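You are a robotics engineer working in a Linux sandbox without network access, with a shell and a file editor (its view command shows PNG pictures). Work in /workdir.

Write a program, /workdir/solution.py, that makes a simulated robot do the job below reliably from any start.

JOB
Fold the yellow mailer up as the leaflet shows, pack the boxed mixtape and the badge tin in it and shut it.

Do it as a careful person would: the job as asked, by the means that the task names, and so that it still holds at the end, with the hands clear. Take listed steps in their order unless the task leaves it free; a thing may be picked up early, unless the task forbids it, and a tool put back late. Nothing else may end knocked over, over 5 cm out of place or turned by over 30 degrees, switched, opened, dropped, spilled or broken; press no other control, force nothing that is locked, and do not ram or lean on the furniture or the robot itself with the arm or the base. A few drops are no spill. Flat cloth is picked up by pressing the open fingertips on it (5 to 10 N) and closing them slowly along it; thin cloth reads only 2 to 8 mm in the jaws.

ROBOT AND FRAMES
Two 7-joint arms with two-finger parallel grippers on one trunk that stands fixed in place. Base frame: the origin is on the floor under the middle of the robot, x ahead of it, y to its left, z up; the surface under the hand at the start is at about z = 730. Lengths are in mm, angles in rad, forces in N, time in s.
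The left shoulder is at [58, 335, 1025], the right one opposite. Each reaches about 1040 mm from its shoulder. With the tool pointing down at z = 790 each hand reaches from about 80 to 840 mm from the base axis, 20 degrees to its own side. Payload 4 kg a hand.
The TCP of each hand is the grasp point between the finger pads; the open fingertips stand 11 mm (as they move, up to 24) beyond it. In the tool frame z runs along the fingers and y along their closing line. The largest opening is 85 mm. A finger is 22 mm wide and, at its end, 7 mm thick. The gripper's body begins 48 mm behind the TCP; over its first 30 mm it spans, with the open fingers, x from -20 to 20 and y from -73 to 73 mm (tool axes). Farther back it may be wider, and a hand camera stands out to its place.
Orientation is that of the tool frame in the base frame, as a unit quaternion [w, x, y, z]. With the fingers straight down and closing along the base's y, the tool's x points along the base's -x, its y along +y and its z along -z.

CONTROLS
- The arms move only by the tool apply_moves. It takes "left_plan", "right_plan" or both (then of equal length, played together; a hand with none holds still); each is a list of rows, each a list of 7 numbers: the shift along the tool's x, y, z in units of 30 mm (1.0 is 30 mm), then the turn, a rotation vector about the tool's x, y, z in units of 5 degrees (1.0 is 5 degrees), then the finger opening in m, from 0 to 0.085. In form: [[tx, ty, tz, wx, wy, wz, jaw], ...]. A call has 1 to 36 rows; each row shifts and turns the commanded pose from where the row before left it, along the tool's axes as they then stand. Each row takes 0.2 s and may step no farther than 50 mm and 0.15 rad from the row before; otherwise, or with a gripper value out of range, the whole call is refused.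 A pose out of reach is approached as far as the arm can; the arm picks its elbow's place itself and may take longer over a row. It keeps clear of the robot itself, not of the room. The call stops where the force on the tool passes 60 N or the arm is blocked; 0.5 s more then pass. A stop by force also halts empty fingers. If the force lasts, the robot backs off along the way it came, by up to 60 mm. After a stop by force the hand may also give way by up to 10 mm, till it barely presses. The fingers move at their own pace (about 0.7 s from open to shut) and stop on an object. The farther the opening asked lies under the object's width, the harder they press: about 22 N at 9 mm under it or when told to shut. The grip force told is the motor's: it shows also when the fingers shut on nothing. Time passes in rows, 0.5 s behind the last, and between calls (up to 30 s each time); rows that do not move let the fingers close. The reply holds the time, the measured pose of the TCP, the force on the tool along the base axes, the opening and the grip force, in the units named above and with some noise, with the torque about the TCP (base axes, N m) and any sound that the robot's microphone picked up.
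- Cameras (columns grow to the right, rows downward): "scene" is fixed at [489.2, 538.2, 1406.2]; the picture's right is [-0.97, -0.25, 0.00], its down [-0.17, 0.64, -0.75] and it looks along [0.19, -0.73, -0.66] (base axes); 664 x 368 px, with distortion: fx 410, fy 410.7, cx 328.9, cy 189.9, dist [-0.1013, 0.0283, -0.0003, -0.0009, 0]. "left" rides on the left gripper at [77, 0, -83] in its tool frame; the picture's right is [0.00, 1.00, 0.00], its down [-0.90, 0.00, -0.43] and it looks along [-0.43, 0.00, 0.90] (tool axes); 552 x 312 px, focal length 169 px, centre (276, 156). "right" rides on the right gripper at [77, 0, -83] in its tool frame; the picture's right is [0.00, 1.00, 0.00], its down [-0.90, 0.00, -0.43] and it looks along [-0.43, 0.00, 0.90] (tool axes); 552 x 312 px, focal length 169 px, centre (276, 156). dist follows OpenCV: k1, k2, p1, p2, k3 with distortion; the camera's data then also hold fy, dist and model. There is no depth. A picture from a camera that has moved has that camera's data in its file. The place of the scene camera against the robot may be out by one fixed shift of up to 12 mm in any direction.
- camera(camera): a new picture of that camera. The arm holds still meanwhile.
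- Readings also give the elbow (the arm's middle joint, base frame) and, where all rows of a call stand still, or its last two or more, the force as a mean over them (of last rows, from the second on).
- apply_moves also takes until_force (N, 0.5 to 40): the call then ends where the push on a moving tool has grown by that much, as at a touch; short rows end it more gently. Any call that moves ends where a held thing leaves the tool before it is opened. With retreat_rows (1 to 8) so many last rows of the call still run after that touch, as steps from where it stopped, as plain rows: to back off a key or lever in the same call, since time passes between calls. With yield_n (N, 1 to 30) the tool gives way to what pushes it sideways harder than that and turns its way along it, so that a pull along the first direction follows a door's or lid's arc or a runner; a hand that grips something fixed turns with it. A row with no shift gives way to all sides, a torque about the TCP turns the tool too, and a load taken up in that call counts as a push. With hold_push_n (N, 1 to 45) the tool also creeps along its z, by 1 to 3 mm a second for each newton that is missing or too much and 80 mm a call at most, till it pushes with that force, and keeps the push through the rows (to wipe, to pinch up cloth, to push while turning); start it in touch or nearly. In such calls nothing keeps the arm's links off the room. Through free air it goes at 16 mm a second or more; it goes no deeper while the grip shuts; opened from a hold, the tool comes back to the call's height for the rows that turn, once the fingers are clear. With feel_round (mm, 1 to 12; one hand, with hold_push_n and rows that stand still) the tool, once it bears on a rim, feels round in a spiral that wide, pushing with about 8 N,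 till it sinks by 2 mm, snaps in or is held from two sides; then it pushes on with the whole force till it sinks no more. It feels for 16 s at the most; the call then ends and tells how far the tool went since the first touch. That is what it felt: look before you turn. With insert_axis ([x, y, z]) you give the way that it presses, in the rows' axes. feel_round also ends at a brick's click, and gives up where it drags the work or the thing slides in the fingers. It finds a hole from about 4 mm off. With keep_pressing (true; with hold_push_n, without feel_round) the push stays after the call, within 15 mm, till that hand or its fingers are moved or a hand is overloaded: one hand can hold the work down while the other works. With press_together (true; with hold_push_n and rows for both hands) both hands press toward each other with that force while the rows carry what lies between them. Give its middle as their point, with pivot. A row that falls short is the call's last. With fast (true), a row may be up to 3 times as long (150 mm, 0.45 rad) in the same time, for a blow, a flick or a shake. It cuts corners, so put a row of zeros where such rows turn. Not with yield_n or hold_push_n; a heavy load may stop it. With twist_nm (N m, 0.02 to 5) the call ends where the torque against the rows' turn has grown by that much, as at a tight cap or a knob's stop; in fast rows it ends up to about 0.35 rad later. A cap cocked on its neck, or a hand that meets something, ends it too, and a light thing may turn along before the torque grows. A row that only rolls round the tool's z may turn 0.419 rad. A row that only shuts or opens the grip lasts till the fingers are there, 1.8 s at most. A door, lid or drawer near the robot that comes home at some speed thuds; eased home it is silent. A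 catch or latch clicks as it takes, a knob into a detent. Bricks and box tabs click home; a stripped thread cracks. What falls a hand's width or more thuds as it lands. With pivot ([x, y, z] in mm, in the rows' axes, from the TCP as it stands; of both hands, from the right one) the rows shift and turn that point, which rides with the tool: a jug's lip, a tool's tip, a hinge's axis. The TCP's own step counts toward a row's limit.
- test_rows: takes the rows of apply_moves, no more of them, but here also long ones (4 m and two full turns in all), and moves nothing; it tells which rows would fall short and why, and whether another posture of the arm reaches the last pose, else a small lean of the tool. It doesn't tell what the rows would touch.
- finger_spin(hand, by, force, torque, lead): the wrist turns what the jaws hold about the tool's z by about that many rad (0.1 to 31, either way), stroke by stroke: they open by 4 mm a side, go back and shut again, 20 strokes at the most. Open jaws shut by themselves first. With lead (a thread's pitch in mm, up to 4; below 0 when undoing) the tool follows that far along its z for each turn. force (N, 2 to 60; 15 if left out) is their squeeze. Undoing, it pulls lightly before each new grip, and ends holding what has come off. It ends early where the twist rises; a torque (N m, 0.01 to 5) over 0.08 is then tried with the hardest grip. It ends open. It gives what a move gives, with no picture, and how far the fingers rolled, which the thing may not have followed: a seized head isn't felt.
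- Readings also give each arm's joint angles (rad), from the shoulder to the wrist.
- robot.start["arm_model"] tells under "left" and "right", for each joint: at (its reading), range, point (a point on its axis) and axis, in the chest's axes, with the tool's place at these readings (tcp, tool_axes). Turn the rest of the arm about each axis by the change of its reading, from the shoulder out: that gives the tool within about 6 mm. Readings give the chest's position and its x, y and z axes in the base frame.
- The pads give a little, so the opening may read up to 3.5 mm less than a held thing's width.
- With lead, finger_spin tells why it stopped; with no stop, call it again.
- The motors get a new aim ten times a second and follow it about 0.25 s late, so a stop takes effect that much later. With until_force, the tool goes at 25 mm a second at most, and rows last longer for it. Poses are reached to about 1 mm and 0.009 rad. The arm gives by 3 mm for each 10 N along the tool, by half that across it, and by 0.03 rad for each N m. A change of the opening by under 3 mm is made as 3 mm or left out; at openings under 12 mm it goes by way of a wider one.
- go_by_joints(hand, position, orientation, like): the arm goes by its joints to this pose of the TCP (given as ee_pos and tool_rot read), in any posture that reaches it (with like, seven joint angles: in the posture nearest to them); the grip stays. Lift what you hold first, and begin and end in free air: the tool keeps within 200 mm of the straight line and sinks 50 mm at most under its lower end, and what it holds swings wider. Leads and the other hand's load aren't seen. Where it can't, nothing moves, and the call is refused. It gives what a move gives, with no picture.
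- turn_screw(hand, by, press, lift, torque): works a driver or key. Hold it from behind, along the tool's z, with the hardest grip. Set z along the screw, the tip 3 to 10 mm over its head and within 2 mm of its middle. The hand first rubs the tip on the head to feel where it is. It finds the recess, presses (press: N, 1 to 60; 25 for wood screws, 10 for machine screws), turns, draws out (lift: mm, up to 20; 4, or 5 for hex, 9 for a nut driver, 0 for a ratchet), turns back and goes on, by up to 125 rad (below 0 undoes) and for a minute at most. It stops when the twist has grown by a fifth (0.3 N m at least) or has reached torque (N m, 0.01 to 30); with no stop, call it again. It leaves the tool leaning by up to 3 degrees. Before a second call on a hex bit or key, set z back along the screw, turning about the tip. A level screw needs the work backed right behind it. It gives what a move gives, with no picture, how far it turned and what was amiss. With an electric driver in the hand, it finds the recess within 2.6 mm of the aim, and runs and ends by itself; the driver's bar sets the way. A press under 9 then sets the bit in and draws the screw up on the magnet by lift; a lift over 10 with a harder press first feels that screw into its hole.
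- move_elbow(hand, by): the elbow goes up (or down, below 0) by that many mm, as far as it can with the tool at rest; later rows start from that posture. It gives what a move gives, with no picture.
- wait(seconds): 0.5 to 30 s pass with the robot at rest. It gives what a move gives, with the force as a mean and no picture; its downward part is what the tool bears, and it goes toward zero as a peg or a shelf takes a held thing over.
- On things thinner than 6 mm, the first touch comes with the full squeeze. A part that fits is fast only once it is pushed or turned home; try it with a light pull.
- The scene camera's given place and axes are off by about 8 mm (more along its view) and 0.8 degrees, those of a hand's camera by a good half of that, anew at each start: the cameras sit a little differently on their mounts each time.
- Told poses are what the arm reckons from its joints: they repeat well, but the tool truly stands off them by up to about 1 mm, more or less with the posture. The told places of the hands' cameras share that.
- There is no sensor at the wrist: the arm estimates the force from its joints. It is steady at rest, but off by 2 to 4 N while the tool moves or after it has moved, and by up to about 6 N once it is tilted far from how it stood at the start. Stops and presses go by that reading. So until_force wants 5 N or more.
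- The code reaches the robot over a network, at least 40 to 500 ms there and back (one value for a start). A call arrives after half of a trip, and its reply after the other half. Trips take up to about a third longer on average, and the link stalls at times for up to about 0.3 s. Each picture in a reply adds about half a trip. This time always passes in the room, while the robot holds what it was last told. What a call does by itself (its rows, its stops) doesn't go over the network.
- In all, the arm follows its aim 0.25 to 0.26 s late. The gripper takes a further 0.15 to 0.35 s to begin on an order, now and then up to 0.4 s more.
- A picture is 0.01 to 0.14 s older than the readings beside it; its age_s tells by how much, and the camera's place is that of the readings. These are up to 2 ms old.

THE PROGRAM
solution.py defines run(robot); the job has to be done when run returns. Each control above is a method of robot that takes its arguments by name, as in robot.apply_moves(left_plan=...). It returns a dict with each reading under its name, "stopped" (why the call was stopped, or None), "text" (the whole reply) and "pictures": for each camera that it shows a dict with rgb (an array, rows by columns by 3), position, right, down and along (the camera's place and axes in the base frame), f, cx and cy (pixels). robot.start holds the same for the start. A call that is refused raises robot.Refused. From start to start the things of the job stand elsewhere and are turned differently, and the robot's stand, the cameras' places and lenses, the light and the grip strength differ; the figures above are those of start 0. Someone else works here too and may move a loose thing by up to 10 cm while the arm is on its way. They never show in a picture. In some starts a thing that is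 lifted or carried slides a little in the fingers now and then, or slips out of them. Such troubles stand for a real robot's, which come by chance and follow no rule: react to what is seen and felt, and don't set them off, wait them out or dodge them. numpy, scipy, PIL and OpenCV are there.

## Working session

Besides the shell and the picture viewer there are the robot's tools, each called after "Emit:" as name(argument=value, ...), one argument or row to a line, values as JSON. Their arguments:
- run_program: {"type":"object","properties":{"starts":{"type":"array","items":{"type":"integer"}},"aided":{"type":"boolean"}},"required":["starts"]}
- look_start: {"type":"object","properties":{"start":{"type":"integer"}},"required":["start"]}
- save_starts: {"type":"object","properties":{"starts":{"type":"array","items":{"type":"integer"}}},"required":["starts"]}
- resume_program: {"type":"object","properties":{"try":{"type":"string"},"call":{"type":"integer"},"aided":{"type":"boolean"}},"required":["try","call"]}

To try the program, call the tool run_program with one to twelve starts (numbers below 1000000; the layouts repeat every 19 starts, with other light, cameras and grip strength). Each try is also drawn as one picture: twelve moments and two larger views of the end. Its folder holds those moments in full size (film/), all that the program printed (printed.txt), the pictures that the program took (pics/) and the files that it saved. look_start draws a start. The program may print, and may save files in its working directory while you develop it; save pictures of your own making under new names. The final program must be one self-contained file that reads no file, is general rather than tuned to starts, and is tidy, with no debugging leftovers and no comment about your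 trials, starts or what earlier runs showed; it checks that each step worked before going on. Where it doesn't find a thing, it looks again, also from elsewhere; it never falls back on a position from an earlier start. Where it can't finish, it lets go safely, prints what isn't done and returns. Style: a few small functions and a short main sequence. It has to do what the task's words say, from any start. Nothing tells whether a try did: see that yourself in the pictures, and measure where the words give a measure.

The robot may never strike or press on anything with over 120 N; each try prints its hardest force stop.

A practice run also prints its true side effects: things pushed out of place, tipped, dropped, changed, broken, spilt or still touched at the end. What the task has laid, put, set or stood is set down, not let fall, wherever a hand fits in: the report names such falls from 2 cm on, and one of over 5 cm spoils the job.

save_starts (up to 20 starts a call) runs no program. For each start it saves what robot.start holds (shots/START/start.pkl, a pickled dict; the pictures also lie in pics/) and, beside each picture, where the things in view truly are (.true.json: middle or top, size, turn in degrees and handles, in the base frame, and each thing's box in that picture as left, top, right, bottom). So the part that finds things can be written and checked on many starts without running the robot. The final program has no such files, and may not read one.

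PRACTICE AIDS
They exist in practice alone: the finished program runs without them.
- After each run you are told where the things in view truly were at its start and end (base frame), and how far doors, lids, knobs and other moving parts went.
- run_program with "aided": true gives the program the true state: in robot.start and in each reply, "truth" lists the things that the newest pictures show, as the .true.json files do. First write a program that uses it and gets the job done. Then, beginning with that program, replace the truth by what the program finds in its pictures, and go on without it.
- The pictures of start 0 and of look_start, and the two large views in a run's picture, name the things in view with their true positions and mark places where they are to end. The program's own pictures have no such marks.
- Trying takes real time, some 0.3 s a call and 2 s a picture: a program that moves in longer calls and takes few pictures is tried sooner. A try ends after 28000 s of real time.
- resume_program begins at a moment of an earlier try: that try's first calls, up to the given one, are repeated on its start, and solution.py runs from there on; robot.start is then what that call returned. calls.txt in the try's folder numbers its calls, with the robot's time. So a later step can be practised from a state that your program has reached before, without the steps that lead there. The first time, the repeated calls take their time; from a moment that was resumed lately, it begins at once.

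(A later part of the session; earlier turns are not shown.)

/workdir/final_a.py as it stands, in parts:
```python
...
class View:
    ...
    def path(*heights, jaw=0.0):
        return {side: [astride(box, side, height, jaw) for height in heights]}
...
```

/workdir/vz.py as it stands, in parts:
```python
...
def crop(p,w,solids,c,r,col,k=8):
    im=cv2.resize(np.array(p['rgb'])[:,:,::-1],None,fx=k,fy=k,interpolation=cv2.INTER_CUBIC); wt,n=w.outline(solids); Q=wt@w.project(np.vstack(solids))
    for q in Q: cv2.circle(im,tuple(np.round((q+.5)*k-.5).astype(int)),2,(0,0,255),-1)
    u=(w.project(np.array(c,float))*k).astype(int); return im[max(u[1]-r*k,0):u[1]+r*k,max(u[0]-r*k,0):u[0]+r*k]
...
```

Emit:
run_program(
  starts=[209,210,211,212,213,214,215,216,217,218],
)

```text
start 209: the program ran to its end; ended at 429 s after 211 calls; force stops 0; side effects: none; picture: runs/056_start209/film.png
truly, at the start (base frame, mm): yellow mailer middle [620.0, -14.0, 731.0], turned -109.0 degrees; boxed mixtape middle [807.0, 185.0, 764.0], turned -126.0 degrees; yellow mailer inside top [624.0, -15.0, 733.0], turned -109.0 degrees; badge tin middle [719.0, -310.0, 740.0], turned -57.0 degrees; yellow mailer right front ear middle [509.0, -106.0, 731.0], turned to -0.0 degrees (shut 90.0, open 0.0); yellow mailer right inner wall middle [561.0, -188.0, 731.0], turned to 0.0 degrees (shut 90.0, open 0.0); yellow mailer right wall top middle [570.0, -162.0, 731.0], turned to 0.0 degrees (shut 90.0, open 0.0); yellow mailer right outer wall middle [579.0, -135.0, 731.0], turned to 0.0 degrees (shut 90.0, open 0.0); yellow mailer front wall middle [547.0, 11.0, 731.0], turned to 0.0 degrees (shut 90.0, open 0.0); yellow mailer right back ear middle [653.0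, -154.0, 731.0], turned to 0.0 degrees (shut 90.0, open 0.0)
truly, at the end (base frame, mm): yellow mailer inside top [565.0, -1.0, 733.0], turned -90.0 degrees; yellow mailer right wall top middle [562.0, -101.0, 780.0], turned to 92.7 degrees (shut 90.0, open 0.0); yellow mailer left wall top middle [561.0, 99.0, 780.0], turned to 91.8 degrees (shut 90.0, open 0.0); yellow mailer right outer wall middle [562.0, -105.0, 756.0], turned to 89.4 degrees (shut 90.0, open 0.0); yellow mailer left outer wall middle [561.0, 102.0, 756.0], turned to 89.4 degrees (shut 90.0, open 0.0); yellow mailer right lid wing middle [561.0, -93.0, 762.0], turned to 90.8 degrees (shut 90.0, open 0.0); yellow mailer left lid wing middle [560.0, 91.0, 762.0], turned to 88.6 degrees (shut 90.0, open 0.0); yellow mailer right inner wall middle [562.0, -98.0, 756.0], turned to 86.4 degrees (shut 90.0, open 0.0); yellow mailer lid middle [562.0, -1.0, 779.0], turned to 90.1 degrees (shut 90.0, open 0.0); yellow mailer tuck flap middle [511.0, -2.0, 757.0], turned to 89.5 degrees (shut 90.0, open 0.0); yellow mailer front wall middle [508.0, -2.0, 756.0], turned to 89.1 degrees (shut 90.0, open 0.0); yellow mailer back wall middle [613.0, -1.0, 756.0], turned to 91.4 degrees (shut 90.0, open 0.0)
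truly, parts that move: yellow mailer right front ear turns from 90 (shut) to 0 (open) degrees: -0 at the start, -66.4 to 165.7 on the way, 89.4 at the end; yellow mailer right inner wall turns from 90 (shut) to 0 (open) degrees: 0 at the start, 0 to 109.2 on the way, 86.4 at the end; yellow mailer right wall top turns from 90 (shut) to 0 (open) degrees: 0 at the start, -0.1 to 94.1 on the way, 92.7 at the end; yellow mailer right outer wall turns from 90 (shut) to 0 (open) degrees: 0 at the start, 0 to 90.6 on the way, 89.4 at the end; yellow mailer front wall turns from 90 (shut) to 0 (open) degrees: 0 at the start, -1.1 to 157.1 on the way, 89.1 at the end; yellow mailer right back ear turns from 90 (shut) to 0 (open) degrees: 0 at the start, -51.2 to 159.7 on the way, 89.5 at the end; yellow mailer left front ear turns from 90 (shut) to 0 (open) degrees: -0 at the start, -66.4 to 167.7 on the way, 89.4 at the end; yellow mailer left wall top turns from 90 (shut) to 0 (open) degrees: 0 at the start, 0 to 93.8 on the way, 91.8 at the end

start 210: the program ran to its end; ended at 431 s after 211 calls; force stops 0; side effects: none; picture: runs/056_start210/film.png
truly, at the start (base frame, mm): yellow mailer middle [623.0, 18.0, 731.0], turned -105.0 degrees; boxed mixtape middle [864.0, 165.0, 764.0], turned -95.0 degrees; yellow mailer inside top [627.0, 17.0, 733.0], turned -105.0 degrees; badge tin middle [657.0, -257.0, 740.0], turned -101.0 degrees; yellow mailer left front ear middle [581.0, 156.0, 731.0], turned to -0.0 degrees (shut 90.0, open 0.0); yellow mailer right inner wall middle [576.0, -159.0, 731.0], turned to 0.0 degrees (shut 90.0, open 0.0); yellow mailer right wall top middle [583.0, -132.0, 731.0], turned to 0.0 degrees (shut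 90.0, open 0.0); yellow mailer left inner wall middle [670.0, 195.0, 731.0], turned to 0.0 degrees (shut 90.0, open 0.0); yellow mailer left wall top middle [663.0, 169.0, 731.0], turned to 0.0 degrees (shut 90.0, open 0.0); yellow mailer right front ear middle [518.0, -81.0, 731.0], turned to -0.0 degrees (shut 90.0, open 0.0); yellow mailer left outer wall middle [656.0, 142.0, 731.0], turned to 0.0 degrees (shut 90.0, open 0.0); yellow mailer right outer wall middle [590.0, -106.0, 731.0], turned to 0.0 degrees (shut 90.0, open 0.0); yellow mailer front wall middle [549.0, 38.0, 731.0], turned to 0.0 degrees (shut 90.0, open 0.0); yellow mailer right back ear middle [664.0, -120.0, 731.0], turned to 0.0 degrees (shut 90.0, open 0.0); yellow mailer left back ear middle [727.0, 117.0, 731.0], turned to 0.0 degrees (shut 90.0, open 0.0); yellow mailer right lid wing middle [743.0, -127.0, 731.0], turned to 0.0 degrees (shut 90.0, open 0.0)
truly, at the end (base frame, mm): yellow mailer inside top [565.0, -5.0, 733.0], turned -89.0 degrees; yellow mailer right wall top middle [563.0, -105.0, 780.0], turned to 93.2 degrees (shut 90.0, open 0.0); yellow mailer left wall top middle [560.0, 95.0, 781.0], turned to 89.2 degrees (shut 90.0, open 0.0); yellow mailer right outer wall middle [563.0, -108.0, 756.0], turned to 89.4 degrees (shut 90.0, open 0.0); yellow mailer right lid wing middle [562.0, -96.0, 761.0], turned to 92.9 degrees (shut 90.0, open 0.0); yellow mailer left outer wall middle [560.0, 99.0, 756.0], turned to 89.4 degrees (shut 90.0, open 0.0); yellow mailer right inner wall middle [563.0, -101.0, 756.0], turned to 85.9 degrees (shut 90.0, open 0.0); yellow mailer left lid wing middle [560.0, 88.0, 761.0], turned to 88.7 degrees (shut 90.0, open 0.0); yellow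 mailer lid middle [562.0, -5.0, 779.0], turned to 90.7 degrees (shut 90.0, open 0.0); yellow mailer tuck flap middle [511.0, -6.0, 756.0], turned to 88.8 degrees (shut 90.0, open 0.0); yellow mailer front wall middle [508.0, -5.0, 756.0], turned to 89.1 degrees (shut 90.0, open 0.0); yellow mailer back wall middle [613.0, -4.0, 756.0], turned to 91.4 degrees (shut 90.0, open 0.0)
truly, parts that move: yellow mailer left front ear turns from 90 (shut) to 0 (open) degrees: -0 at the start, -69 to 163.7 on the way, 89.4 at the end; yellow mailer right inner wall turns from 90 (shut) to 0 (open) degrees: 0 at the start, 0 to 109.9 on the way, 85.9 at the end; yellow mailer right wall top turns from 90 (shut) to 0 (open) degrees: 0 at the start, -0.1 to 94.2 on the way, 93.2 at the end; yellow mailer left inner wall turns from 90 (shut) to 0 (open) degrees: 0 at the start, 0 to 109.7 on the way, 89.9 at the end; yellow mailer left wall top turns from 90 (shut) to 0 (open) degrees: 0 at the start, 0 to 90.9 on the way, 89.2 at the end; yellow mailer right front ear turns from 90 (shut) to 0 (open) degrees: -0 at the start, -69 to 166.6 on the way, 89.4 at the end; yellow mailer left outer wall turns from 90 (shut) to 0 (open) degrees: 0 at the start, 0 to 90.6 on the way, 89.4 at the end; yellow mailer right outer wall turns from 90 (shut) to 0 (open) degrees: 0 at the start, 0 to 90.5 on the way, 89.4 at the end

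start 211: the program ran to its end; ended at 410 s after 224 calls; force stops 0; side effects: none; picture: runs/056_start211/film.png
truly, at the start (base frame, mm): yellow mailer middle [594.0, -140.0, 731.0], turned -111.0 degrees; boxed mixtape middle [813.0, 123.0, 764.0], turned -87.0 degrees; yellow mailer inside top [598.0, -141.0, 733.0], turned -111.0 degrees; badge tin middle [763.0, -424.0, 740.0], turned -53.0 degrees; yellow mailer left front ear middle [568.0, 2.0, 731.0], turned to -0.0 degrees (shut 90.0, open 0.0); yellow mailer left inner wall middle [660.0, 31.0, 731.0], turned to 0.0 degrees (shut 90.0, open 0.0); yellow mailer left wall top middle [650.0, 6.0, 731.0], turned to 0.0 degrees (shut 90.0, open 0.0); yellow mailer left outer wall middle [640.0, -20.0, 731.0], turned to 0.0 degrees (shut 90.0, open 0.0); yellow mailer right front ear middle [479.0, -227.0, 731.0], turned to -0.0 degrees (shut 90.0, open 0.0); yellow mailer right inner wall middle [528.0, -311.0, 731.0], turned to 0.0 degrees (shut 90.0, open 0.0); yellow mailer right wall top middle [538.0, -285.0, 731.0], turned to 0.0 degrees (shut 90.0, open 0.0); yellow mailer right outer wall middle [548.0, -259.0, 731.0], turned to 0.0 degrees (shut 90.0, open 0.0); yellow mailer front wall middle [523.0, -112.0, 731.0], turned to 0.0 degrees (shut 90.0, open 0.0); yellow mailer left back ear middle [709.0, -53.0, 731.0], turned to 0.0 degrees (shut 90.0, open 0.0); yellow mailer right back ear middle [621.0, -281.0, 731.0], turned to 0.0 degrees (shut 90.0, open 0.0); yellow mailer back wall middle [666.0, -168.0, 731.0], turned to -0.0 degrees (shut 90.0, open 0.0)
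truly, at the end (base frame, mm): yellow mailer inside top [564.0, 0.0, 733.0], turned -89.0 degrees; yellow mailer left wall top middle [557.0, 100.0, 780.0], turned to 92.0 degrees (shut 90.0, open 0.0); yellow mailer right wall top middle [562.0, -100.0, 780.0], turned to 92.7 degrees (shut 90.0, open 0.0); yellow mailer left outer wall middle [557.0, 104.0, 756.0], turned to 89.4 degrees (shut 90.0, open 0.0); yellow mailer right outer wall middle [562.0, -103.0, 756.0], turned to 89.4 degrees (shut 90.0, open 0.0); yellow mailer left lid wing middle [557.0, 93.0, 761.0], turned to 88.6 degrees (shut 90.0, open 0.0); yellow mailer right lid wing middle [562.0, -92.0, 761.0], turned to 90.7 degrees (shut 90.0, open 0.0); yellow mailer right inner wall middle [562.0, -96.0, 756.0], turned to 86.5 degrees (shut 90.0, open 0.0); yellow mailer lid middle [560.0, 0.0, 779.0], turned to 90.5 degrees (shut 90.0, open 0.0); yellow mailer tuck flap middle [510.0, -1.0, 756.0], turned to 89.0 degrees (shut 90.0, open 0.0); yellow mailer front wall middle [507.0, -1.0, 756.0], turned to 89.1 degrees (shut 90.0, open 0.0); yellow mailer back wall middle [612.0, 1.0, 756.0], turned to 91.3 degrees (shut 90.0, open 0.0)
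truly, parts that move: yellow mailer left front ear turns from 90 (shut) to 0 (open) degrees: -0 at the start, -62.9 to 169.2 on the way, 89.4 at the end; yellow mailer left inner wall turns from 90 (shut) to 0 (open) degrees: 0 at the start, 0 to 105.2 on the way, 87.2 at the end; yellow mailer left wall top turns from 90 (shut) to 0 (open) degrees: 0 at the start, 0 to 93.5 on the way, 92 at the end; yellow mailer left outer wall turns from 90 (shut) to 0 (open) degrees: 0 at the start, 0 to 90.6 on the way, 89.4 at the end; yellow mailer right front ear turns from 90 (shut) to 0 (open) degrees: -0 at the start, -62.9 to 165 on the way, 89.4 at the end; yellow mailer right inner wall turns from 90 (shut) to 0 (open) degrees: 0 at the start, 0 to 109 on the way, 86.5 at the end; yellow mailer right wall top turns from 90 (shut) to 0 (open) degrees: 0 at the start, 0 to 94.1 on the way, 92.7 at the end; yellow mailer right outer wall turns from 90 (shut) to 0 (open) degrees: 0 at the start, 0 to 90.6 on the way, 89.4 at the end

start 212: the program ran to its end; ended at 467 s after 221 calls; force stops 0; side effects: none; picture: runs/056_start212/film.png
truly, at the start (base frame, mm): yellow mailer middle [634.0, 3.0, 731.0], turned -110.0 degrees; boxed mixtape middle [691.0, 276.0, 764.0], turned -58.0 degrees; yellow mailer inside top [638.0, 2.0, 733.0], turned -110.0 degrees; badge tin middle [747.0, -341.0, 740.0], turned -85.0 degrees; yellow mailer left front ear middle [605.0, 144.0, 731.0], turned to -0.0 degrees (shut 90.0, open 0.0); yellow mailer front wall middle [562.0, 29.0, 731.0], turned to 0.0 degrees (shut 90.0, open 0.0); yellow mailer left outer wall middle [678.0, 124.0, 731.0], turned to 0.0 degrees (shut 90.0, open 0.0); yellow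 mailer left wall top middle [687.0, 150.0, 731.0], turned to 0.0 degrees (shut 90.0, open 0.0); yellow mailer left inner wall middle [697.0, 176.0, 731.0], turned to 0.0 degrees (shut 90.0, open 0.0); yellow mailer right inner wall middle [572.0, -169.0, 731.0], turned to 0.0 degrees (shut 90.0, open 0.0); yellow mailer left back ear middle [747.0, 93.0, 731.0], turned to 0.0 degrees (shut 90.0, open 0.0); yellow mailer right wall top middle [581.0, -143.0, 731.0], turned to 0.0 degrees (shut 90.0, open 0.0); yellow mailer right front ear middle [521.0, -86.0, 731.0], turned to -0.0 degrees (shut 90.0, open 0.0); yellow mailer right outer wall middle [591.0, -117.0, 731.0], turned to 0.0 degrees (shut 90.0, open 0.0); yellow mailer back wall middle [707.0, -23.0, 731.0], turned to -0.0 degrees (shut 90.0, open 0.0); yellow mailer right back ear middle [664.0, -138.0, 731.0], turned to 0.0 degrees (shut 90.0, open 0.0)
truly, at the end (base frame, mm): yellow mailer inside top [561.0, 3.0, 733.0], turned -90.0 degrees; yellow mailer left wall top middle [558.0, 104.0, 780.0], turned to 91.5 degrees (shut 90.0, open 0.0); yellow mailer right wall top middle [557.0, -97.0, 780.0], turned to 92.4 degrees (shut 90.0, open 0.0); yellow mailer left outer wall middle [558.0, 107.0, 756.0], turned to 89.4 degrees (shut 90.0, open 0.0); yellow mailer left lid wing middle [558.0, 96.0, 761.0], turned to 89.5 degrees (shut 90.0, open 0.0); yellow mailer right outer wall middle [557.0, -100.0, 756.0], turned to 89.4 degrees (shut 90.0, open 0.0); yellow mailer right lid wing middle [557.0, -89.0, 761.0], turned to 88.9 degrees (shut 90.0, open 0.0); yellow mailer right inner wall middle [557.0, -93.0, 756.0], turned to 86.7 degrees (shut 90.0, open 0.0); yellow mailer lid middle [558.0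, 3.0, 778.0], turned to 91.2 degrees (shut 90.0, open 0.0); yellow mailer front wall middle [504.0, 4.0, 756.0], turned to 89.2 degrees (shut 90.0, open 0.0); yellow mailer back wall middle [609.0, 3.0, 756.0], turned to 91.3 degrees (shut 90.0, open 0.0)
truly, parts that move: yellow mailer left front ear turns from 90 (shut) to 0 (open) degrees: -0 at the start, -64.1 to 166.8 on the way, 89.4 at the end; yellow mailer front wall turns from 90 (shut) to 0 (open) degrees: 0 at the start, -0.9 to 156.4 on the way, 89.2 at the end; yellow mailer left outer wall turns from 90 (shut) to 0 (open) degrees: 0 at the start, 0 to 90.5 on the way, 89.4 at the end; yellow mailer left wall top turns from 90 (shut) to 0 (open) degrees: 0 at the start, 0 to 93.7 on the way, 91.5 at the end; yellow mailer left inner wall turns from 90 (shut) to 0 (open) degrees: 0 at the start, 0 to 109.4 on the way, 87.7 at the end; yellow mailer right inner wall turns from 90 (shut) to 0 (open) degrees: 0 at the start, 0 to 110.4 on the way, 86.7 at the end; yellow mailer left back ear turns from 90 (shut) to 0 (open) degrees: 0 at the start, -47.3 to 162.4 on the way, 89.5 at the end; yellow mailer right wall top turns from 90 (shut) to 0 (open) degrees: 0 at the start, -0.1 to 93.9 on the way, 92.4 at the end

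start 213: the program ran to its end; ended at 450 s after 212 calls; force stops 0; side effects: none; picture: runs/056_start213/film.png
truly, at the start (base frame, mm): yellow mailer middle [619.0, -1.0, 731.0], turned -93.0 degrees; boxed mixtape middle [876.0, 204.0, 764.0], turned -106.0 degrees; yellow mailer inside top [623.0, -2.0, 733.0], turned -93.0 degrees; badge tin middle [735.0, -231.0, 740.0], turned -75.0 degrees; yellow mailer right front ear middle [538.0, -120.0, 731.0], turned to -0.0 degrees (shut 90.0, open 0.0); yellow mailer left inner wall middle [627.0, 182.0, 731.0], turned to 0.0 degrees (shut 90.0, open 0.0); yellow mailer right inner wall middle [610.0, -184.0, 731.0], turned to 0.0 degrees (shut 90.0, open 0.0); yellow mailer right wall top middle [612.0, -157.0, 731.0], turned to 0.0 degrees (shut 90.0, open 0.0); yellow mailer right outer wall middle [613.0, -129.0, 731.0], turned to 0.0 degrees (shut 90.0, open 0.0); yellow mailer left wall top middle [626.0, 154.0, 731.0], turned to 0.0 degrees (shut 90.0, open 0.0); yellow mailer left front ear middle [549.0, 125.0, 731.0], turned to -0.0 degrees (shut 90.0, open 0.0); yellow mailer left outer wall middle [624.0, 127.0, 731.0], turned to 0.0 degrees (shut 90.0, open 0.0); yellow mailer front wall middle [542.0, 2.0, 731.0], turned to 0.0 degrees (shut 90.0, open 0.0); yellow mailer right back ear middle [689.0, -127.0, 731.0], turned to 0.0 degrees (shut 90.0, open 0.0); yellow mailer left back ear middle [700.0, 118.0, 731.0], turned to 0.0 degrees (shut 90.0, open 0.0); yellow mailer back wall middle [696.0, -5.0, 731.0], turned to -0.0 degrees (shut 90.0, open 0.0)
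truly, at the end (base frame, mm): yellow mailer inside top [560.0, 3.0, 733.0], turned -89.0 degrees; yellow mailer left wall top middle [555.0, 103.0, 781.0], turned to 89.7 degrees (shut 90.0, open 0.0); yellow mailer right wall top middle [558.0, -98.0, 780.0], turned to 92.5 degrees (shut 90.0, open 0.0); yellow mailer left outer wall middle [555.0, 106.0, 756.0], turned to 89.4 degrees (shut 90.0, open 0.0); yellow mailer right outer wall middle [558.0, -101.0, 756.0], turned to 89.4 degrees (shut 90.0, open 0.0); yellow mailer left lid wing middle [555.0, 94.0, 761.0], turned to 92.3 degrees (shut 90.0, open 0.0); yellow mailer left inner wall middle [555.0, 99.0, 757.0], turned to 89.5 degrees (shut 90.0, open 0.0); yellow mailer right lid wing middle [558.0, -89.0, 761.0], turned to 91.2 degrees (shut 90.0, open 0.0); yellow mailer right inner wall middle [558.0, -94.0, 756.0], turned to 86.7 degrees (shut 90.0, open 0.0); yellow mailer lid middle [557.0, 3.0, 779.0], turned to 90.8 degrees (shut 90.0, open 0.0); yellow mailer front wall middle [503.0, 2.0, 756.0], turned to 89.1 degrees (shut 90.0, open 0.0); yellow mailer tuck flap middle [506.0, 2.0, 755.0], turned to 88.7 degrees (shut 90.0, open 0.0); yellow mailer back wall middle [608.0, 3.0, 756.0], turned to 91.4 degrees (shut 90.0, open 0.0)
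truly, parts that move: yellow mailer right front ear turns from 90 (shut) to 0 (open) degrees: -0 at the start, -68.2 to 167.1 on the way, 89.4 at the end; yellow mailer left inner wall turns from 90 (shut) to 0 (open) degrees: 0 at the start, 0 to 111.2 on the way, 89.5 at the end; yellow mailer right inner wall turns from 90 (shut) to 0 (open) degrees: 0 at the start, 0 to 110.7 on the way, 86.7 at the end; yellow mailer right wall top turns from 90 (shut) to 0 (open) degrees: 0 at the start, -0.1 to 93.9 on the way, 92.5 at the end; yellow mailer right outer wall turns from 90 (shut) to 0 (open) degrees: 0 at the start, 0 to 90.6 on the way, 89.4 at the end; yellow mailer left wall top turns from 90 (shut) to 0 (open) degrees: 0 at the start, 0 to 91.8 on the way, 89.7 at the end; yellow mailer left front ear turns from 90 (shut) to 0 (open) degrees: -0 at the start, -68.2 to 169.6 on the way, 89.4 at the end; yellow mailer left outer wall turns from 90 (shut) to 0 (open) degrees: 0 at the start, 0 to 90.6 on the way, 89.4 at the end

start 214: the program ran to its end; ended at 423 s after 224 calls; force stops 0; side effects: none; picture: runs/056_start214/film.png
truly, at the start (base frame, mm): yellow mailer middle [610.0, -90.0, 731.0], turned -86.0 degrees; boxed mixtape middle [704.0, 257.0, 764.0], turned -105.0 degrees; yellow mailer inside top [614.0, -90.0, 733.0], turned -86.0 degrees; badge tin middle [773.0, -296.0, 740.0], turned -113.0 degrees
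truly, at the end (base frame, mm): yellow mailer inside top [569.0, -2.0, 733.0], turned -90.0 degrees; yellow mailer right wall top middle [565.0, -102.0, 780.0], turned to 92.7 degrees (shut 90.0, open 0.0); yellow mailer left wall top middle [565.0, 98.0, 780.0], turned to 92.1 degrees (shut 90.0, open 0.0); yellow mailer right outer wall middle [565.0, -106.0, 756.0], turned to 89.4 degrees (shut 90.0, open 0.0); yellow mailer left outer wall middle [565.0, 101.0, 756.0], turned to 89.4 degrees (shut 90.0, open 0.0); yellow mailer right lid wing middle [564.0, -94.0, 761.0], turned to 90.1 degrees (shut 90.0, open 0.0); yellow mailer right inner wall middle [565.0, -99.0, 756.0], turned to 86.4 degrees (shut 90.0, open 0.0); yellow mailer left lid wing middle [565.0, 90.0, 761.0], turned to 90.5 degrees (shut 90.0, open 0.0); yellow mailer left inner wall middle [565.0, 94.0, 756.0], turned to 87.0 degrees (shut 90.0, open 0.0); yellow mailer lid middle [565.0, -2.0, 779.0], turned to 90.5 degrees (shut 90.0, open 0.0); yellow mailer tuck flap middle [515.0, -2.0, 756.0], turned to 89.0 degrees (shut 90.0, open 0.0); yellow mailer front wall middle [512.0, -2.0, 756.0], turned to 88.9 degrees (shut 90.0, open 0.0); yellow mailer back wall middle [617.0, -2.0, 756.0], turned to 91.5 degrees (shut 90.0, open 0.0)
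truly, parts that move: yellow mailer left inner wall turns from 90 (shut) to 0 (open) degrees: 0 at the start, 0 to 109.2 on the way, 87 at the end; yellow mailer left wall top turns from 90 (shut) to 0 (open) degrees: 0 at the start, 0 to 93.7 on the way, 92.1 at the end; yellow mailer left front ear turns from 90 (shut) to 0 (open) degrees: -0 at the start, -67.4 to 166.7 on the way, 89.4 at the end; yellow mailer left outer wall turns from 90 (shut) to 0 (open) degrees: 0 at the start, 0 to 90.6 on the way, 89.4 at the end; yellow mailer left back ear turns from 90 (shut) to 0 (open) degrees: 0 at the start, -47.3 to 162.2 on the way, 89.5 at the end; yellow mailer front wall turns from 90 (shut) to 0 (open) degrees: 0 at the start, -1 to 157.4 on the way, 88.9 at the end; yellow mailer left lid wing turns from 90 (shut) to 0 (open) degrees: 0 at the start, -3.8 to 172 on the way, 90.5 at the end; yellow mailer back wall turns from 90 (shut) to 0 (open) degrees: -0 at the start, -0.5 to 152.5 on the way, 91.5 at the end

start 215: the program ran to its end; ended at 429 s after 223 calls; force stops 0; side effects: none; picture: runs/056_start215/film.png
truly, at the start (base frame, mm): yellow mailer middle [587.0, 86.0, 731.0], turned -81.0 degrees; boxed mixtape middle [788.0, 279.0, 764.0], turned -55.0 degrees; yellow mailer inside top [591.0, 86.0, 733.0], turned -81.0 degrees; badge tin middle [688.0, -223.0, 740.0], turned -74.0 degrees; yellow mailer right front ear middle [531.0, -47.0, 731.0], turned to -0.0 degrees (shut 90.0, open 0.0); yellow mailer right inner wall middle [615.0, -95.0, 731.0], turned to 0.0 degrees (shut 90.0, open 0.0); yellow mailer right wall top middle [611.0, -68.0, 731.0], turned to 0.0 degrees (shut 90.0, open 0.0); yellow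 mailer right outer wall middle [607.0, -41.0, 731.0], turned to 0.0 degrees (shut 90.0, open 0.0); yellow mailer right back ear middle [681.0, -24.0, 731.0], turned to 0.0 degrees (shut 90.0, open 0.0); yellow mailer front wall middle [511.0, 74.0, 731.0], turned to 0.0 degrees (shut 90.0, open 0.0); yellow mailer right lid wing middle [756.0, 1.0, 731.0], turned to 0.0 degrees (shut 90.0, open 0.0); yellow mailer back wall middle [663.0, 98.0, 731.0], turned to -0.0 degrees (shut 90.0, open 0.0); yellow mailer lid middle [738.0, 109.0, 731.0], turned to -0.0 degrees (shut 90.0, open 0.0); yellow mailer left front ear middle [493.0, 195.0, 731.0], turned to -0.0 degrees (shut 90.0, open 0.0); yellow mailer left outer wall middle [567.0, 212.0, 731.0], turned to 0.0 degrees (shut 90.0, open 0.0)
truly, at the end (base frame, mm): yellow mailer inside top [561.0, -2.0, 733.0], turned -89.0 degrees; yellow mailer right wall top middle [560.0, -102.0, 780.0], turned to 92.3 degrees (shut 90.0, open 0.0); yellow mailer left wall top middle [555.0, 98.0, 780.0], turned to 91.6 degrees (shut 90.0, open 0.0); yellow mailer right outer wall middle [560.0, -105.0, 756.0], turned to 89.4 degrees (shut 90.0, open 0.0); yellow mailer left outer wall middle [555.0, 102.0, 756.0], turned to 89.4 degrees (shut 90.0, open 0.0); yellow mailer right lid wing middle [559.0, -93.0, 762.0], turned to 92.8 degrees (shut 90.0, open 0.0); yellow mailer left lid wing middle [555.0, 91.0, 762.0], turned to 88.6 degrees (shut 90.0, open 0.0); yellow mailer right inner wall middle [560.0, -98.0, 756.0], turned to 86.8 degrees (shut 90.0, open 0.0); yellow mailer lid middle [558.0, -2.0, 779.0], turned to 90.1 degrees (shut 90.0, open 0.0); yellow mailer tuck flap middle [508.0, -3.0, 757.0], turned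 to 89.4 degrees (shut 90.0, open 0.0); yellow mailer front wall middle [505.0, -3.0, 756.0], turned to 89.1 degrees (shut 90.0, open 0.0); yellow mailer back wall middle [609.0, -1.0, 756.0], turned to 91.4 degrees (shut 90.0, open 0.0)
truly, parts that move: yellow mailer right front ear turns from 90 (shut) to 0 (open) degrees: -0 at the start, -68.3 to 166.2 on the way, 89.4 at the end; yellow mailer right inner wall turns from 90 (shut) to 0 (open) degrees: 0 at the start, 0 to 106.3 on the way, 86.8 at the end; yellow mailer right wall top turns from 90 (shut) to 0 (open) degrees: 0 at the start, 0 to 93.8 on the way, 92.3 at the end; yellow mailer right outer wall turns from 90 (shut) to 0 (open) degrees: 0 at the start, 0 to 90.6 on the way, 89.4 at the end; yellow mailer right back ear turns from 90 (shut) to 0 (open) degrees: 0 at the start, -51.2 to 161.5 on the way, 89.5 at the end; yellow mailer front wall turns from 90 (shut) to 0 (open) degrees: 0 at the start, -0.9 to 157.7 on the way, 89.1 at the end; yellow mailer right lid wing turns from 90 (shut) to 0 (open) degrees: 0 at the start, -0.4 to 172 on the way, 92.8 at the end; yellow mailer back wall turns from 90 (shut) to 0 (open) degrees: -0 at the start, -0.5 to 152.4 on the way, 91.4 at the end

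start 216: the program ran to its end; ended at 439 s after 210 calls; force stops 0; side effects: none; picture: runs/056_start216/film.png
truly, at the start (base frame, mm): yellow mailer middle [625.0, -74.0, 731.0], turned -111.0 degrees; boxed mixtape middle [701.0, 240.0, 764.0], turned -92.0 degrees; yellow mailer inside top [629.0, -76.0, 733.0], turned -111.0 degrees; badge tin middle [713.0, -391.0, 740.0], turned -114.0 degrees
truly, at the end (base frame, mm): yellow mailer inside top [561.0, -3.0, 733.0], turned -89.0 degrees; yellow mailer right wall top middle [558.0, -104.0, 780.0], turned to 92.6 degrees (shut 90.0, open 0.0); yellow mailer left wall top middle [556.0, 97.0, 781.0], turned to 88.0 degrees (shut 90.0, open 0.0); yellow mailer right outer wall middle [558.0, -107.0, 756.0], turned to 89.4 degrees (shut 90.0, open 0.0); yellow mailer right lid wing middle [557.0, -95.0, 762.0], turned to 90.4 degrees (shut 90.0, open 0.0); yellow mailer left outer wall middle [556.0, 100.0, 756.0], turned to 89.4 degrees (shut 90.0, open 0.0); yellow mailer right inner wall middle [558.0, -100.0, 756.0], turned to 86.6 degrees (shut 90.0, open 0.0); yellow mailer left lid wing middle [555.0, 88.0, 762.0], turned to 90.9 degrees (shut 90.0, open 0.0); yellow mailer left inner wall middle [556.0, 93.0, 757.0], turned to 91.2 degrees (shut 90.0, open 0.0); yellow mailer lid middle [557.0, -3.0, 780.0], turned to 89.2 degrees (shut 90.0, open 0.0); yellow mailer tuck flap middle [507.0, -4.0, 758.0], turned to 90.3 degrees (shut 90.0, open 0.0); yellow mailer front wall middle [504.0, -4.0, 756.0], turned to 88.9 degrees (shut 90.0, open 0.0); yellow mailer back wall middle [609.0, -3.0, 756.0], turned to 91.5 degrees (shut 90.0, open 0.0)
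truly, parts that move: yellow mailer left front ear turns from 90 (shut) to 0 (open) degrees: -0 at the start, -66.1 to 164 on the way, 89.4 at the end; yellow mailer left inner wall turns from 90 (shut) to 0 (open) degrees: 0 at the start, 0 to 110.8 on the way, 91.2 at the end; yellow mailer left wall top turns from 90 (shut) to 0 (open) degrees: 0 at the start, 0 to 89.6 on the way, 88 at the end; yellow mailer left outer wall turns from 90 (shut) to 0 (open) degrees: 0 at the start, 0 to 90.6 on the way, 89.4 at the end; yellow mailer front wall turns from 90 (shut) to 0 (open) degrees: 0 at the start, -0.7 to 157 on the way, 88.9 at the end; yellow mailer left back ear turns from 90 (shut) to 0 (open) degrees: 0 at the start, -46.9 to 163.3 on the way, 89.5 at the end; yellow mailer right front ear turns from 90 (shut) to 0 (open) degrees: -0 at the start, -66.1 to 167.7 on the way, 89.4 at the end; yellow mailer right outer wall turns from 90 (shut) to 0 (open) degrees: 0 at the start, 0 to 90.6 on the way, 89.4 at the end

start 217: the program ran to its end; ended at 398 s after 210 calls; force stops 0; side effects: none; picture: runs/056_start217/film.png
truly, at the start (base frame, mm): yellow mailer middle [603.0, -83.0, 731.0], turned -104.0 degrees; boxed mixtape middle [728.0, 287.0, 764.0], turned -72.0 degrees; yellow mailer inside top [607.0, -84.0, 733.0], turned -104.0 degrees; badge tin middle [664.0, -338.0, 740.0], turned -65.0 degrees; yellow mailer left front ear middle [558.0, 54.0, 731.0], turned to -0.0 degrees (shut 90.0, open 0.0); yellow mailer left inner wall middle [646.0, 95.0, 731.0], turned to 0.0 degrees (shut 90.0, open 0.0); yellow mailer left wall top middle [640.0, 68.0, 731.0], turned to 0.0 degrees (shut 90.0, open 0.0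); yellow mailer left outer wall middle [633.0, 41.0, 731.0], turned to 0.0 degrees (shut 90.0, open 0.0); yellow mailer right front ear middle [500.0, -184.0, 731.0], turned to -0.0 degrees (shut 90.0, open 0.0); yellow mailer right inner wall middle [560.0, -261.0, 731.0], turned to 0.0 degrees (shut 90.0, open 0.0); yellow mailer right wall top middle [566.0, -235.0, 731.0], turned to 0.0 degrees (shut 90.0, open 0.0); yellow mailer right outer wall middle [573.0, -208.0, 731.0], turned to 0.0 degrees (shut 90.0, open 0.0); yellow mailer front wall middle [528.0, -65.0, 731.0], turned to 0.0 degrees (shut 90.0, open 0.0); yellow mailer left back ear middle [705.0, 18.0, 731.0], turned to 0.0 degrees (shut 90.0, open 0.0); yellow mailer right back ear middle [647.0, -220.0, 731.0], turned to 0.0 degrees (shut 90.0, open 0.0); yellow mailer back wall middle [678.0, -101.0, 731.0], turned to -0.0 degrees (shut 90.0, open 0.0)
truly, at the end (base frame, mm): yellow mailer inside top [564.0, -2.0, 733.0], turned -89.0 degrees; yellow mailer right wall top middle [561.0, -103.0, 780.0], turned to 93.0 degrees (shut 90.0, open 0.0); yellow mailer left wall top middle [558.0, 98.0, 780.0], turned to 91.1 degrees (shut 90.0, open 0.0); yellow mailer right outer wall middle [562.0, -106.0, 756.0], turned to 89.4 degrees (shut 90.0, open 0.0); yellow mailer right lid wing middle [561.0, -95.0, 761.0], turned to 88.9 degrees (shut 90.0, open 0.0); yellow mailer left outer wall middle [557.0, 101.0, 756.0], turned to 89.4 degrees (shut 90.0, open 0.0); yellow mailer right inner wall middle [561.0, -99.0, 756.0], turned to 86.1 degrees (shut 90.0, open 0.0); yellow mailer left lid wing middle [558.0, 90.0, 761.0], turned to 88.7 degrees (shut 90.0, open 0.0); yellow mailer lid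 middle [560.0, -2.0, 778.0], turned to 91.1 degrees (shut 90.0, open 0.0); yellow mailer front wall middle [507.0, -3.0, 756.0], turned to 89.0 degrees (shut 90.0, open 0.0); yellow mailer back wall middle [611.0, -1.0, 756.0], turned to 91.4 degrees (shut 90.0, open 0.0)
truly, parts that move: yellow mailer left front ear turns from 90 (shut) to 0 (open) degrees: -0 at the start, -68.4 to 170 on the way, 89.4 at the end; yellow mailer left inner wall turns from 90 (shut) to 0 (open) degrees: 0 at the start, 0 to 110.3 on the way, 88.1 at the end; yellow mailer left wall top turns from 90 (shut) to 0 (open) degrees: 0 at the start, 0 to 93.5 on the way, 91.1 at the end; yellow mailer left outer wall turns from 90 (shut) to 0 (open) degrees: 0 at the start, 0 to 90.6 on the way, 89.4 at the end; yellow mailer right front ear turns from 90 (shut) to 0 (open) degrees: -0 at the start, -68.4 to 165.8 on the way, 89.4 at the end; yellow mailer right inner wall turns from 90 (shut) to 0 (open) degrees: 0 at the start, 0 to 110 on the way, 86.1 at the end; yellow mailer right wall top turns from 90 (shut) to 0 (open) degrees: 0 at the start, 0 to 94.2 on the way, 93 at the end; yellow mailer right outer wall turns from 90 (shut) to 0 (open) degrees: 0 at the start, 0 to 90.5 on the way, 89.4 at the end

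start 218: the program ran to its end; ended at 412 s after 211 calls; force stops 0; side effects: none; picture: runs/056_start218/film.png
truly, at the start (base frame, mm): yellow mailer middle [605.0, 106.0, 731.0], turned -59.0 degrees; boxed mixtape middle [720.0, 364.0, 764.0], turned -123.0 degrees; yellow mailer inside top [608.0, 108.0, 733.0], turned -59.0 degrees; badge tin middle [741.0, -243.0, 740.0], turned -72.0 degrees; yellow mailer right front ear middle [604.0, -38.0, 731.0], turned to -0.0 degrees (shut 90.0, open 0.0); yellow mailer right wall top middle [686.0, -27.0, 731.0], turned to 0.0 degrees (shut 90.0, open 0.0); yellow mailer right inner wall middle [700.0, -50.0, 731.0], turned to 0.0 degrees (shut 90.0, open 0.0); yellow mailer right outer wall middle [671.0, -3.0, 731.0], turned to 0.0 degrees (shut 90.0, open 0.0); yellow mailer front wall middle [539.0, 66.0, 731.0], turned to 0.0 degrees (shut 90.0, open 0.0); yellow mailer right back ear middle [733.0, 41.0, 731.0], turned to 0.0 degrees (shut 90.0, open 0.0); yellow mailer left front ear middle [476.0, 172.0, 731.0], turned to -0.0 degrees (shut 90.0, open 0.0); yellow mailer back wall middle [670.0, 146.0, 731.0], turned to -0.0 degrees (shut 90.0, open 0.0)
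truly, at the end (base frame, mm): yellow mailer inside top [560.0, 1.0, 733.0], turned -89.0 degrees; yellow mailer left wall top middle [554.0, 101.0, 780.0], turned to 92.3 degrees (shut 90.0, open 0.0); yellow mailer right wall top middle [557.0, -99.0, 780.0], turned to 92.3 degrees (shut 90.0, open 0.0); yellow mailer left outer wall middle [554.0, 105.0, 756.0], turned to 89.4 degrees (shut 90.0, open 0.0); yellow mailer right outer wall middle [557.0, -102.0, 756.0], turned to 89.4 degrees (shut 90.0, open 0.0); yellow mailer left lid wing middle [554.0, 93.0, 762.0], turned to 91.3 degrees (shut 90.0, open 0.0); yellow mailer right lid wing middle [557.0, -90.0, 762.0], turned to 92.9 degrees (shut 90.0, open 0.0); yellow mailer left inner wall middle [554.0, 98.0, 756.0], turned to 86.8 degrees (shut 90.0, open 0.0); yellow mailer right inner wall middle [557.0, -95.0, 756.0], turned to 86.9 degrees (shut 90.0, open 0.0); yellow mailer lid middle [556.0, 1.0, 779.0], turned to 90.1 degrees (shut 90.0, open 0.0); yellow mailer tuck flap middle [506.0, 0.0, 756.0], turned to 89.4 degrees (shut 90.0, open 0.0); yellow mailer front wall middle [503.0, 0.0, 756.0], turned to 88.9 degrees (shut 90.0, open 0.0); yellow mailer back wall middle [607.0, 2.0, 756.0], turned to 91.5 degrees (shut 90.0, open 0.0)
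truly, parts that move: yellow mailer right front ear turns from 90 (shut) to 0 (open) degrees: -0 at the start, -67.5 to 164.4 on the way, 89.4 at the end; yellow mailer right wall top turns from 90 (shut) to 0 (open) degrees: 0 at the start, 0 to 93.8 on the way, 92.3 at the end; yellow mailer right inner wall turns from 90 (shut) to 0 (open) degrees: 0 at the start, 0 to 109.6 on the way, 86.9 at the end; yellow mailer right outer wall turns from 90 (shut) to 0 (open) degrees: 0 at the start, 0 to 90.6 on the way, 89.4 at the end; yellow mailer front wall turns from 90 (shut) to 0 (open) degrees: 0 at the start, -0.9 to 157.5 on the way, 88.9 at the end; yellow mailer right back ear turns from 90 (shut) to 0 (open) degrees: 0 at the start, -51.4 to 162 on the way, 89.5 at the end; yellow mailer left front ear turns from 90 (shut) to 0 (open) degrees: -0 at the start, -67.5 to 170.1 on the way, 89.4 at the end; yellow mailer back wall turns from 90 (shut) to 0 (open) degrees: -0 at the start, -0.5 to 152.5 on the way, 91.5 at the end
```

```bash
cd /workdir && for d in runs/056_*; do echo "$d: $(wc -c < $d/printed.txt) bytes printed; $(grep -c . $d/calls.txt) calls"; cat $d/printed.txt; done; ls runs/056_start212 runs/056_start212/film; ls runs/056_start212/pics | head -100 | tr '\n' ' '
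```

```text
runs/056_start209: 0 bytes printed; 211 calls
runs/056_start210: 0 bytes printed; 211 calls
runs/056_start211: 0 bytes printed; 224 calls
runs/056_start212: 0 bytes printed; 221 calls
runs/056_start213: 0 bytes printed; 212 calls
runs/056_start214: 0 bytes printed; 224 calls
runs/056_start215: 0 bytes printed; 223 calls
runs/056_start216: 0 bytes printed; 210 calls
runs/056_start217: 0 bytes printed; 210 calls
runs/056_start218: 0 bytes printed; 211 calls
runs/056_start212:
calls.txt
film
film.png
pics
printed.txt
solution.py

runs/056_start212/film:
00_0s.png
01_23s.png
02_47s.png
03_73s.png
04_101s.png
05_130s.png
06_160s.png
07_201s.png
08_254s.png
09_320s.png
10_376s.png
11_467s.png
000_left.json 000_left.png 000_right.json 000_right.png 000_scene.json 000_scene.png 005_left.json 005_left.png 006_right.json 006_right.png 008_left.json 008_left.png 010_right.json 010_right.png 014_left.json 014_left.png 016_left.json 016_left.png 029_left.json 029_left.png 032_left.json 032_left.png 033_right.json 033_right.png 039_left.json 039_left.png 040_right.json 040_right.png 043_left.json 043_left.png 044_right.json 044_right.png 050_left.json 050_left.png 051_right.json 051_right.png 066_left.json 066_left.png 080_right.json 080_right.png 088_right.json 088_right.png 093_right.json 093_right.png 108_right.json 108_right.png 116_left.json 116_left.png 123_left.json 123_left.png 138_left.json 138_left.png 142_left.json 142_left.png 143_right.json 143_right.png 150_left.json 150_left.png 151_right.json 151_right.png 156_left.json 156_left.png 159_left.json 159_left.png 161_left.json 161_left.png 163_left.json 163_left.png 174_left.json 174_left.png 176_left.json 176_left.png 179_left.json 179_left.png 180_right.json 180_right.png 186_right.json 186_right.png 188_right.json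 188_right.png 190_right.json 190_right.png 192_right.json 192_right.png 203_right.json 203_right.png 205_right.json 205_right.png 209_left.json 209_left.png 210_right.json 210_right.png 219_left.json 219_left.png 220_right.json 220_right.png 229_left.json 229_left.png 230_right.json 230_right.png 
```

View /workdir/runs/056_start212/film.png

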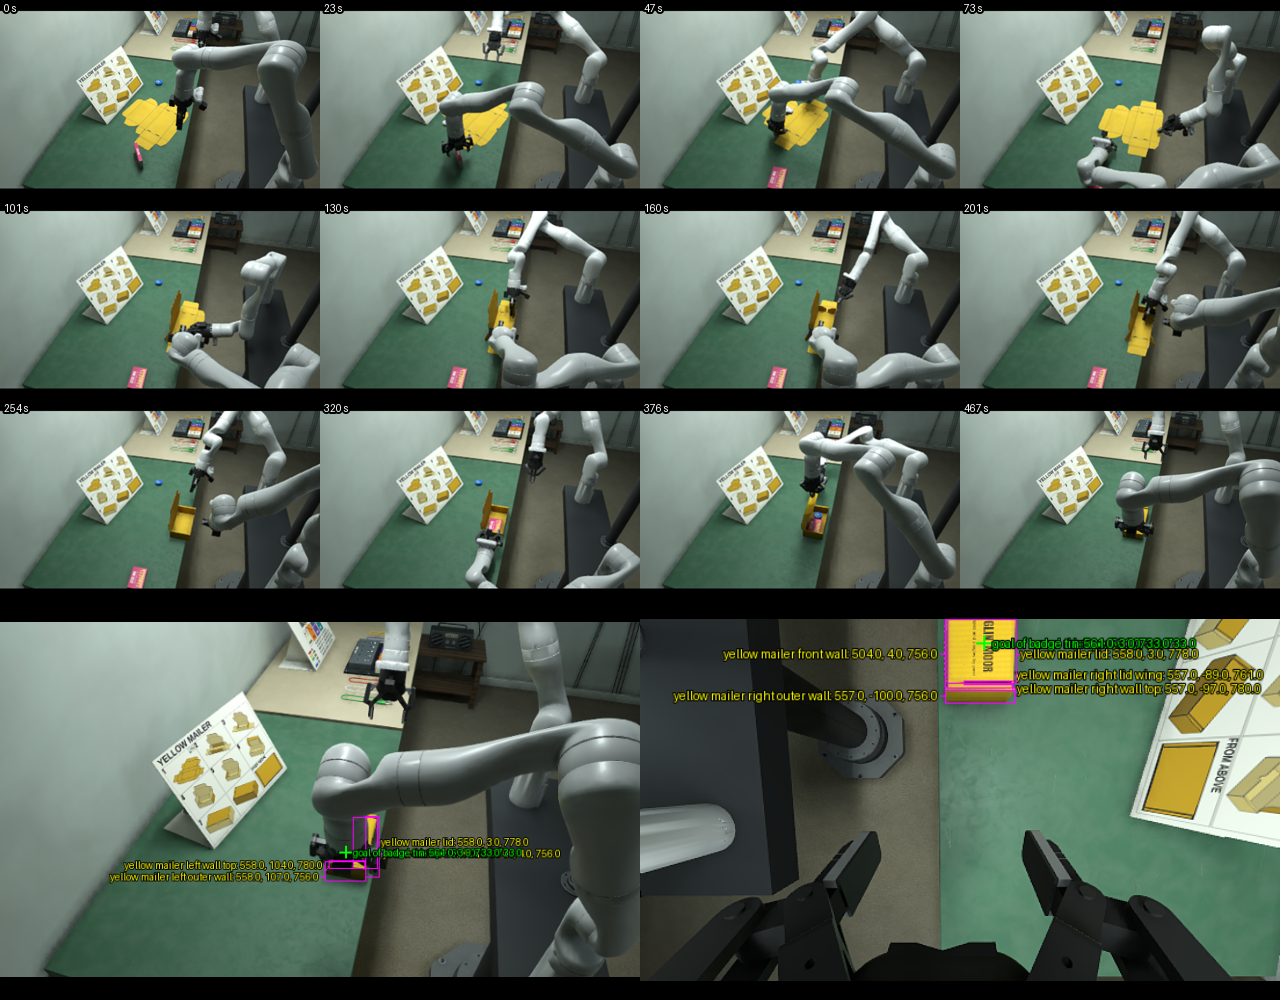

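```bash
cd /workdir && cat > mont.py <<'E'
import sys,glob,os
from PIL import Image,ImageDraw
pre=sys.argv[1]; ds=sorted(glob.glob('runs/%s_*'%pre))
W,H=320,220
cols=4; im=Image.new('RGB',(W*cols,H*((len(ds)*2+cols-1)//cols)))
for i,d in enumerate(ds):
    L=sorted(glob.glob(d+'/pics/*_left.png'))
    for j,p in enumerate((L[-6],L[-1])):
        a=Image.open(p).convert('RGB').crop((156,60,396,225)).resize((W,H),Image.LANCZOS)
        ImageDraw.Draw(a).text((3,3),d[9:]+' '+os.path.basename(p),fill='white')
        k=2*i+j; im.paste(a,(k%cols*W,k//cols*H))
im.save('mont.png')
E
python mont.py 056
```

```text
(no output)
```

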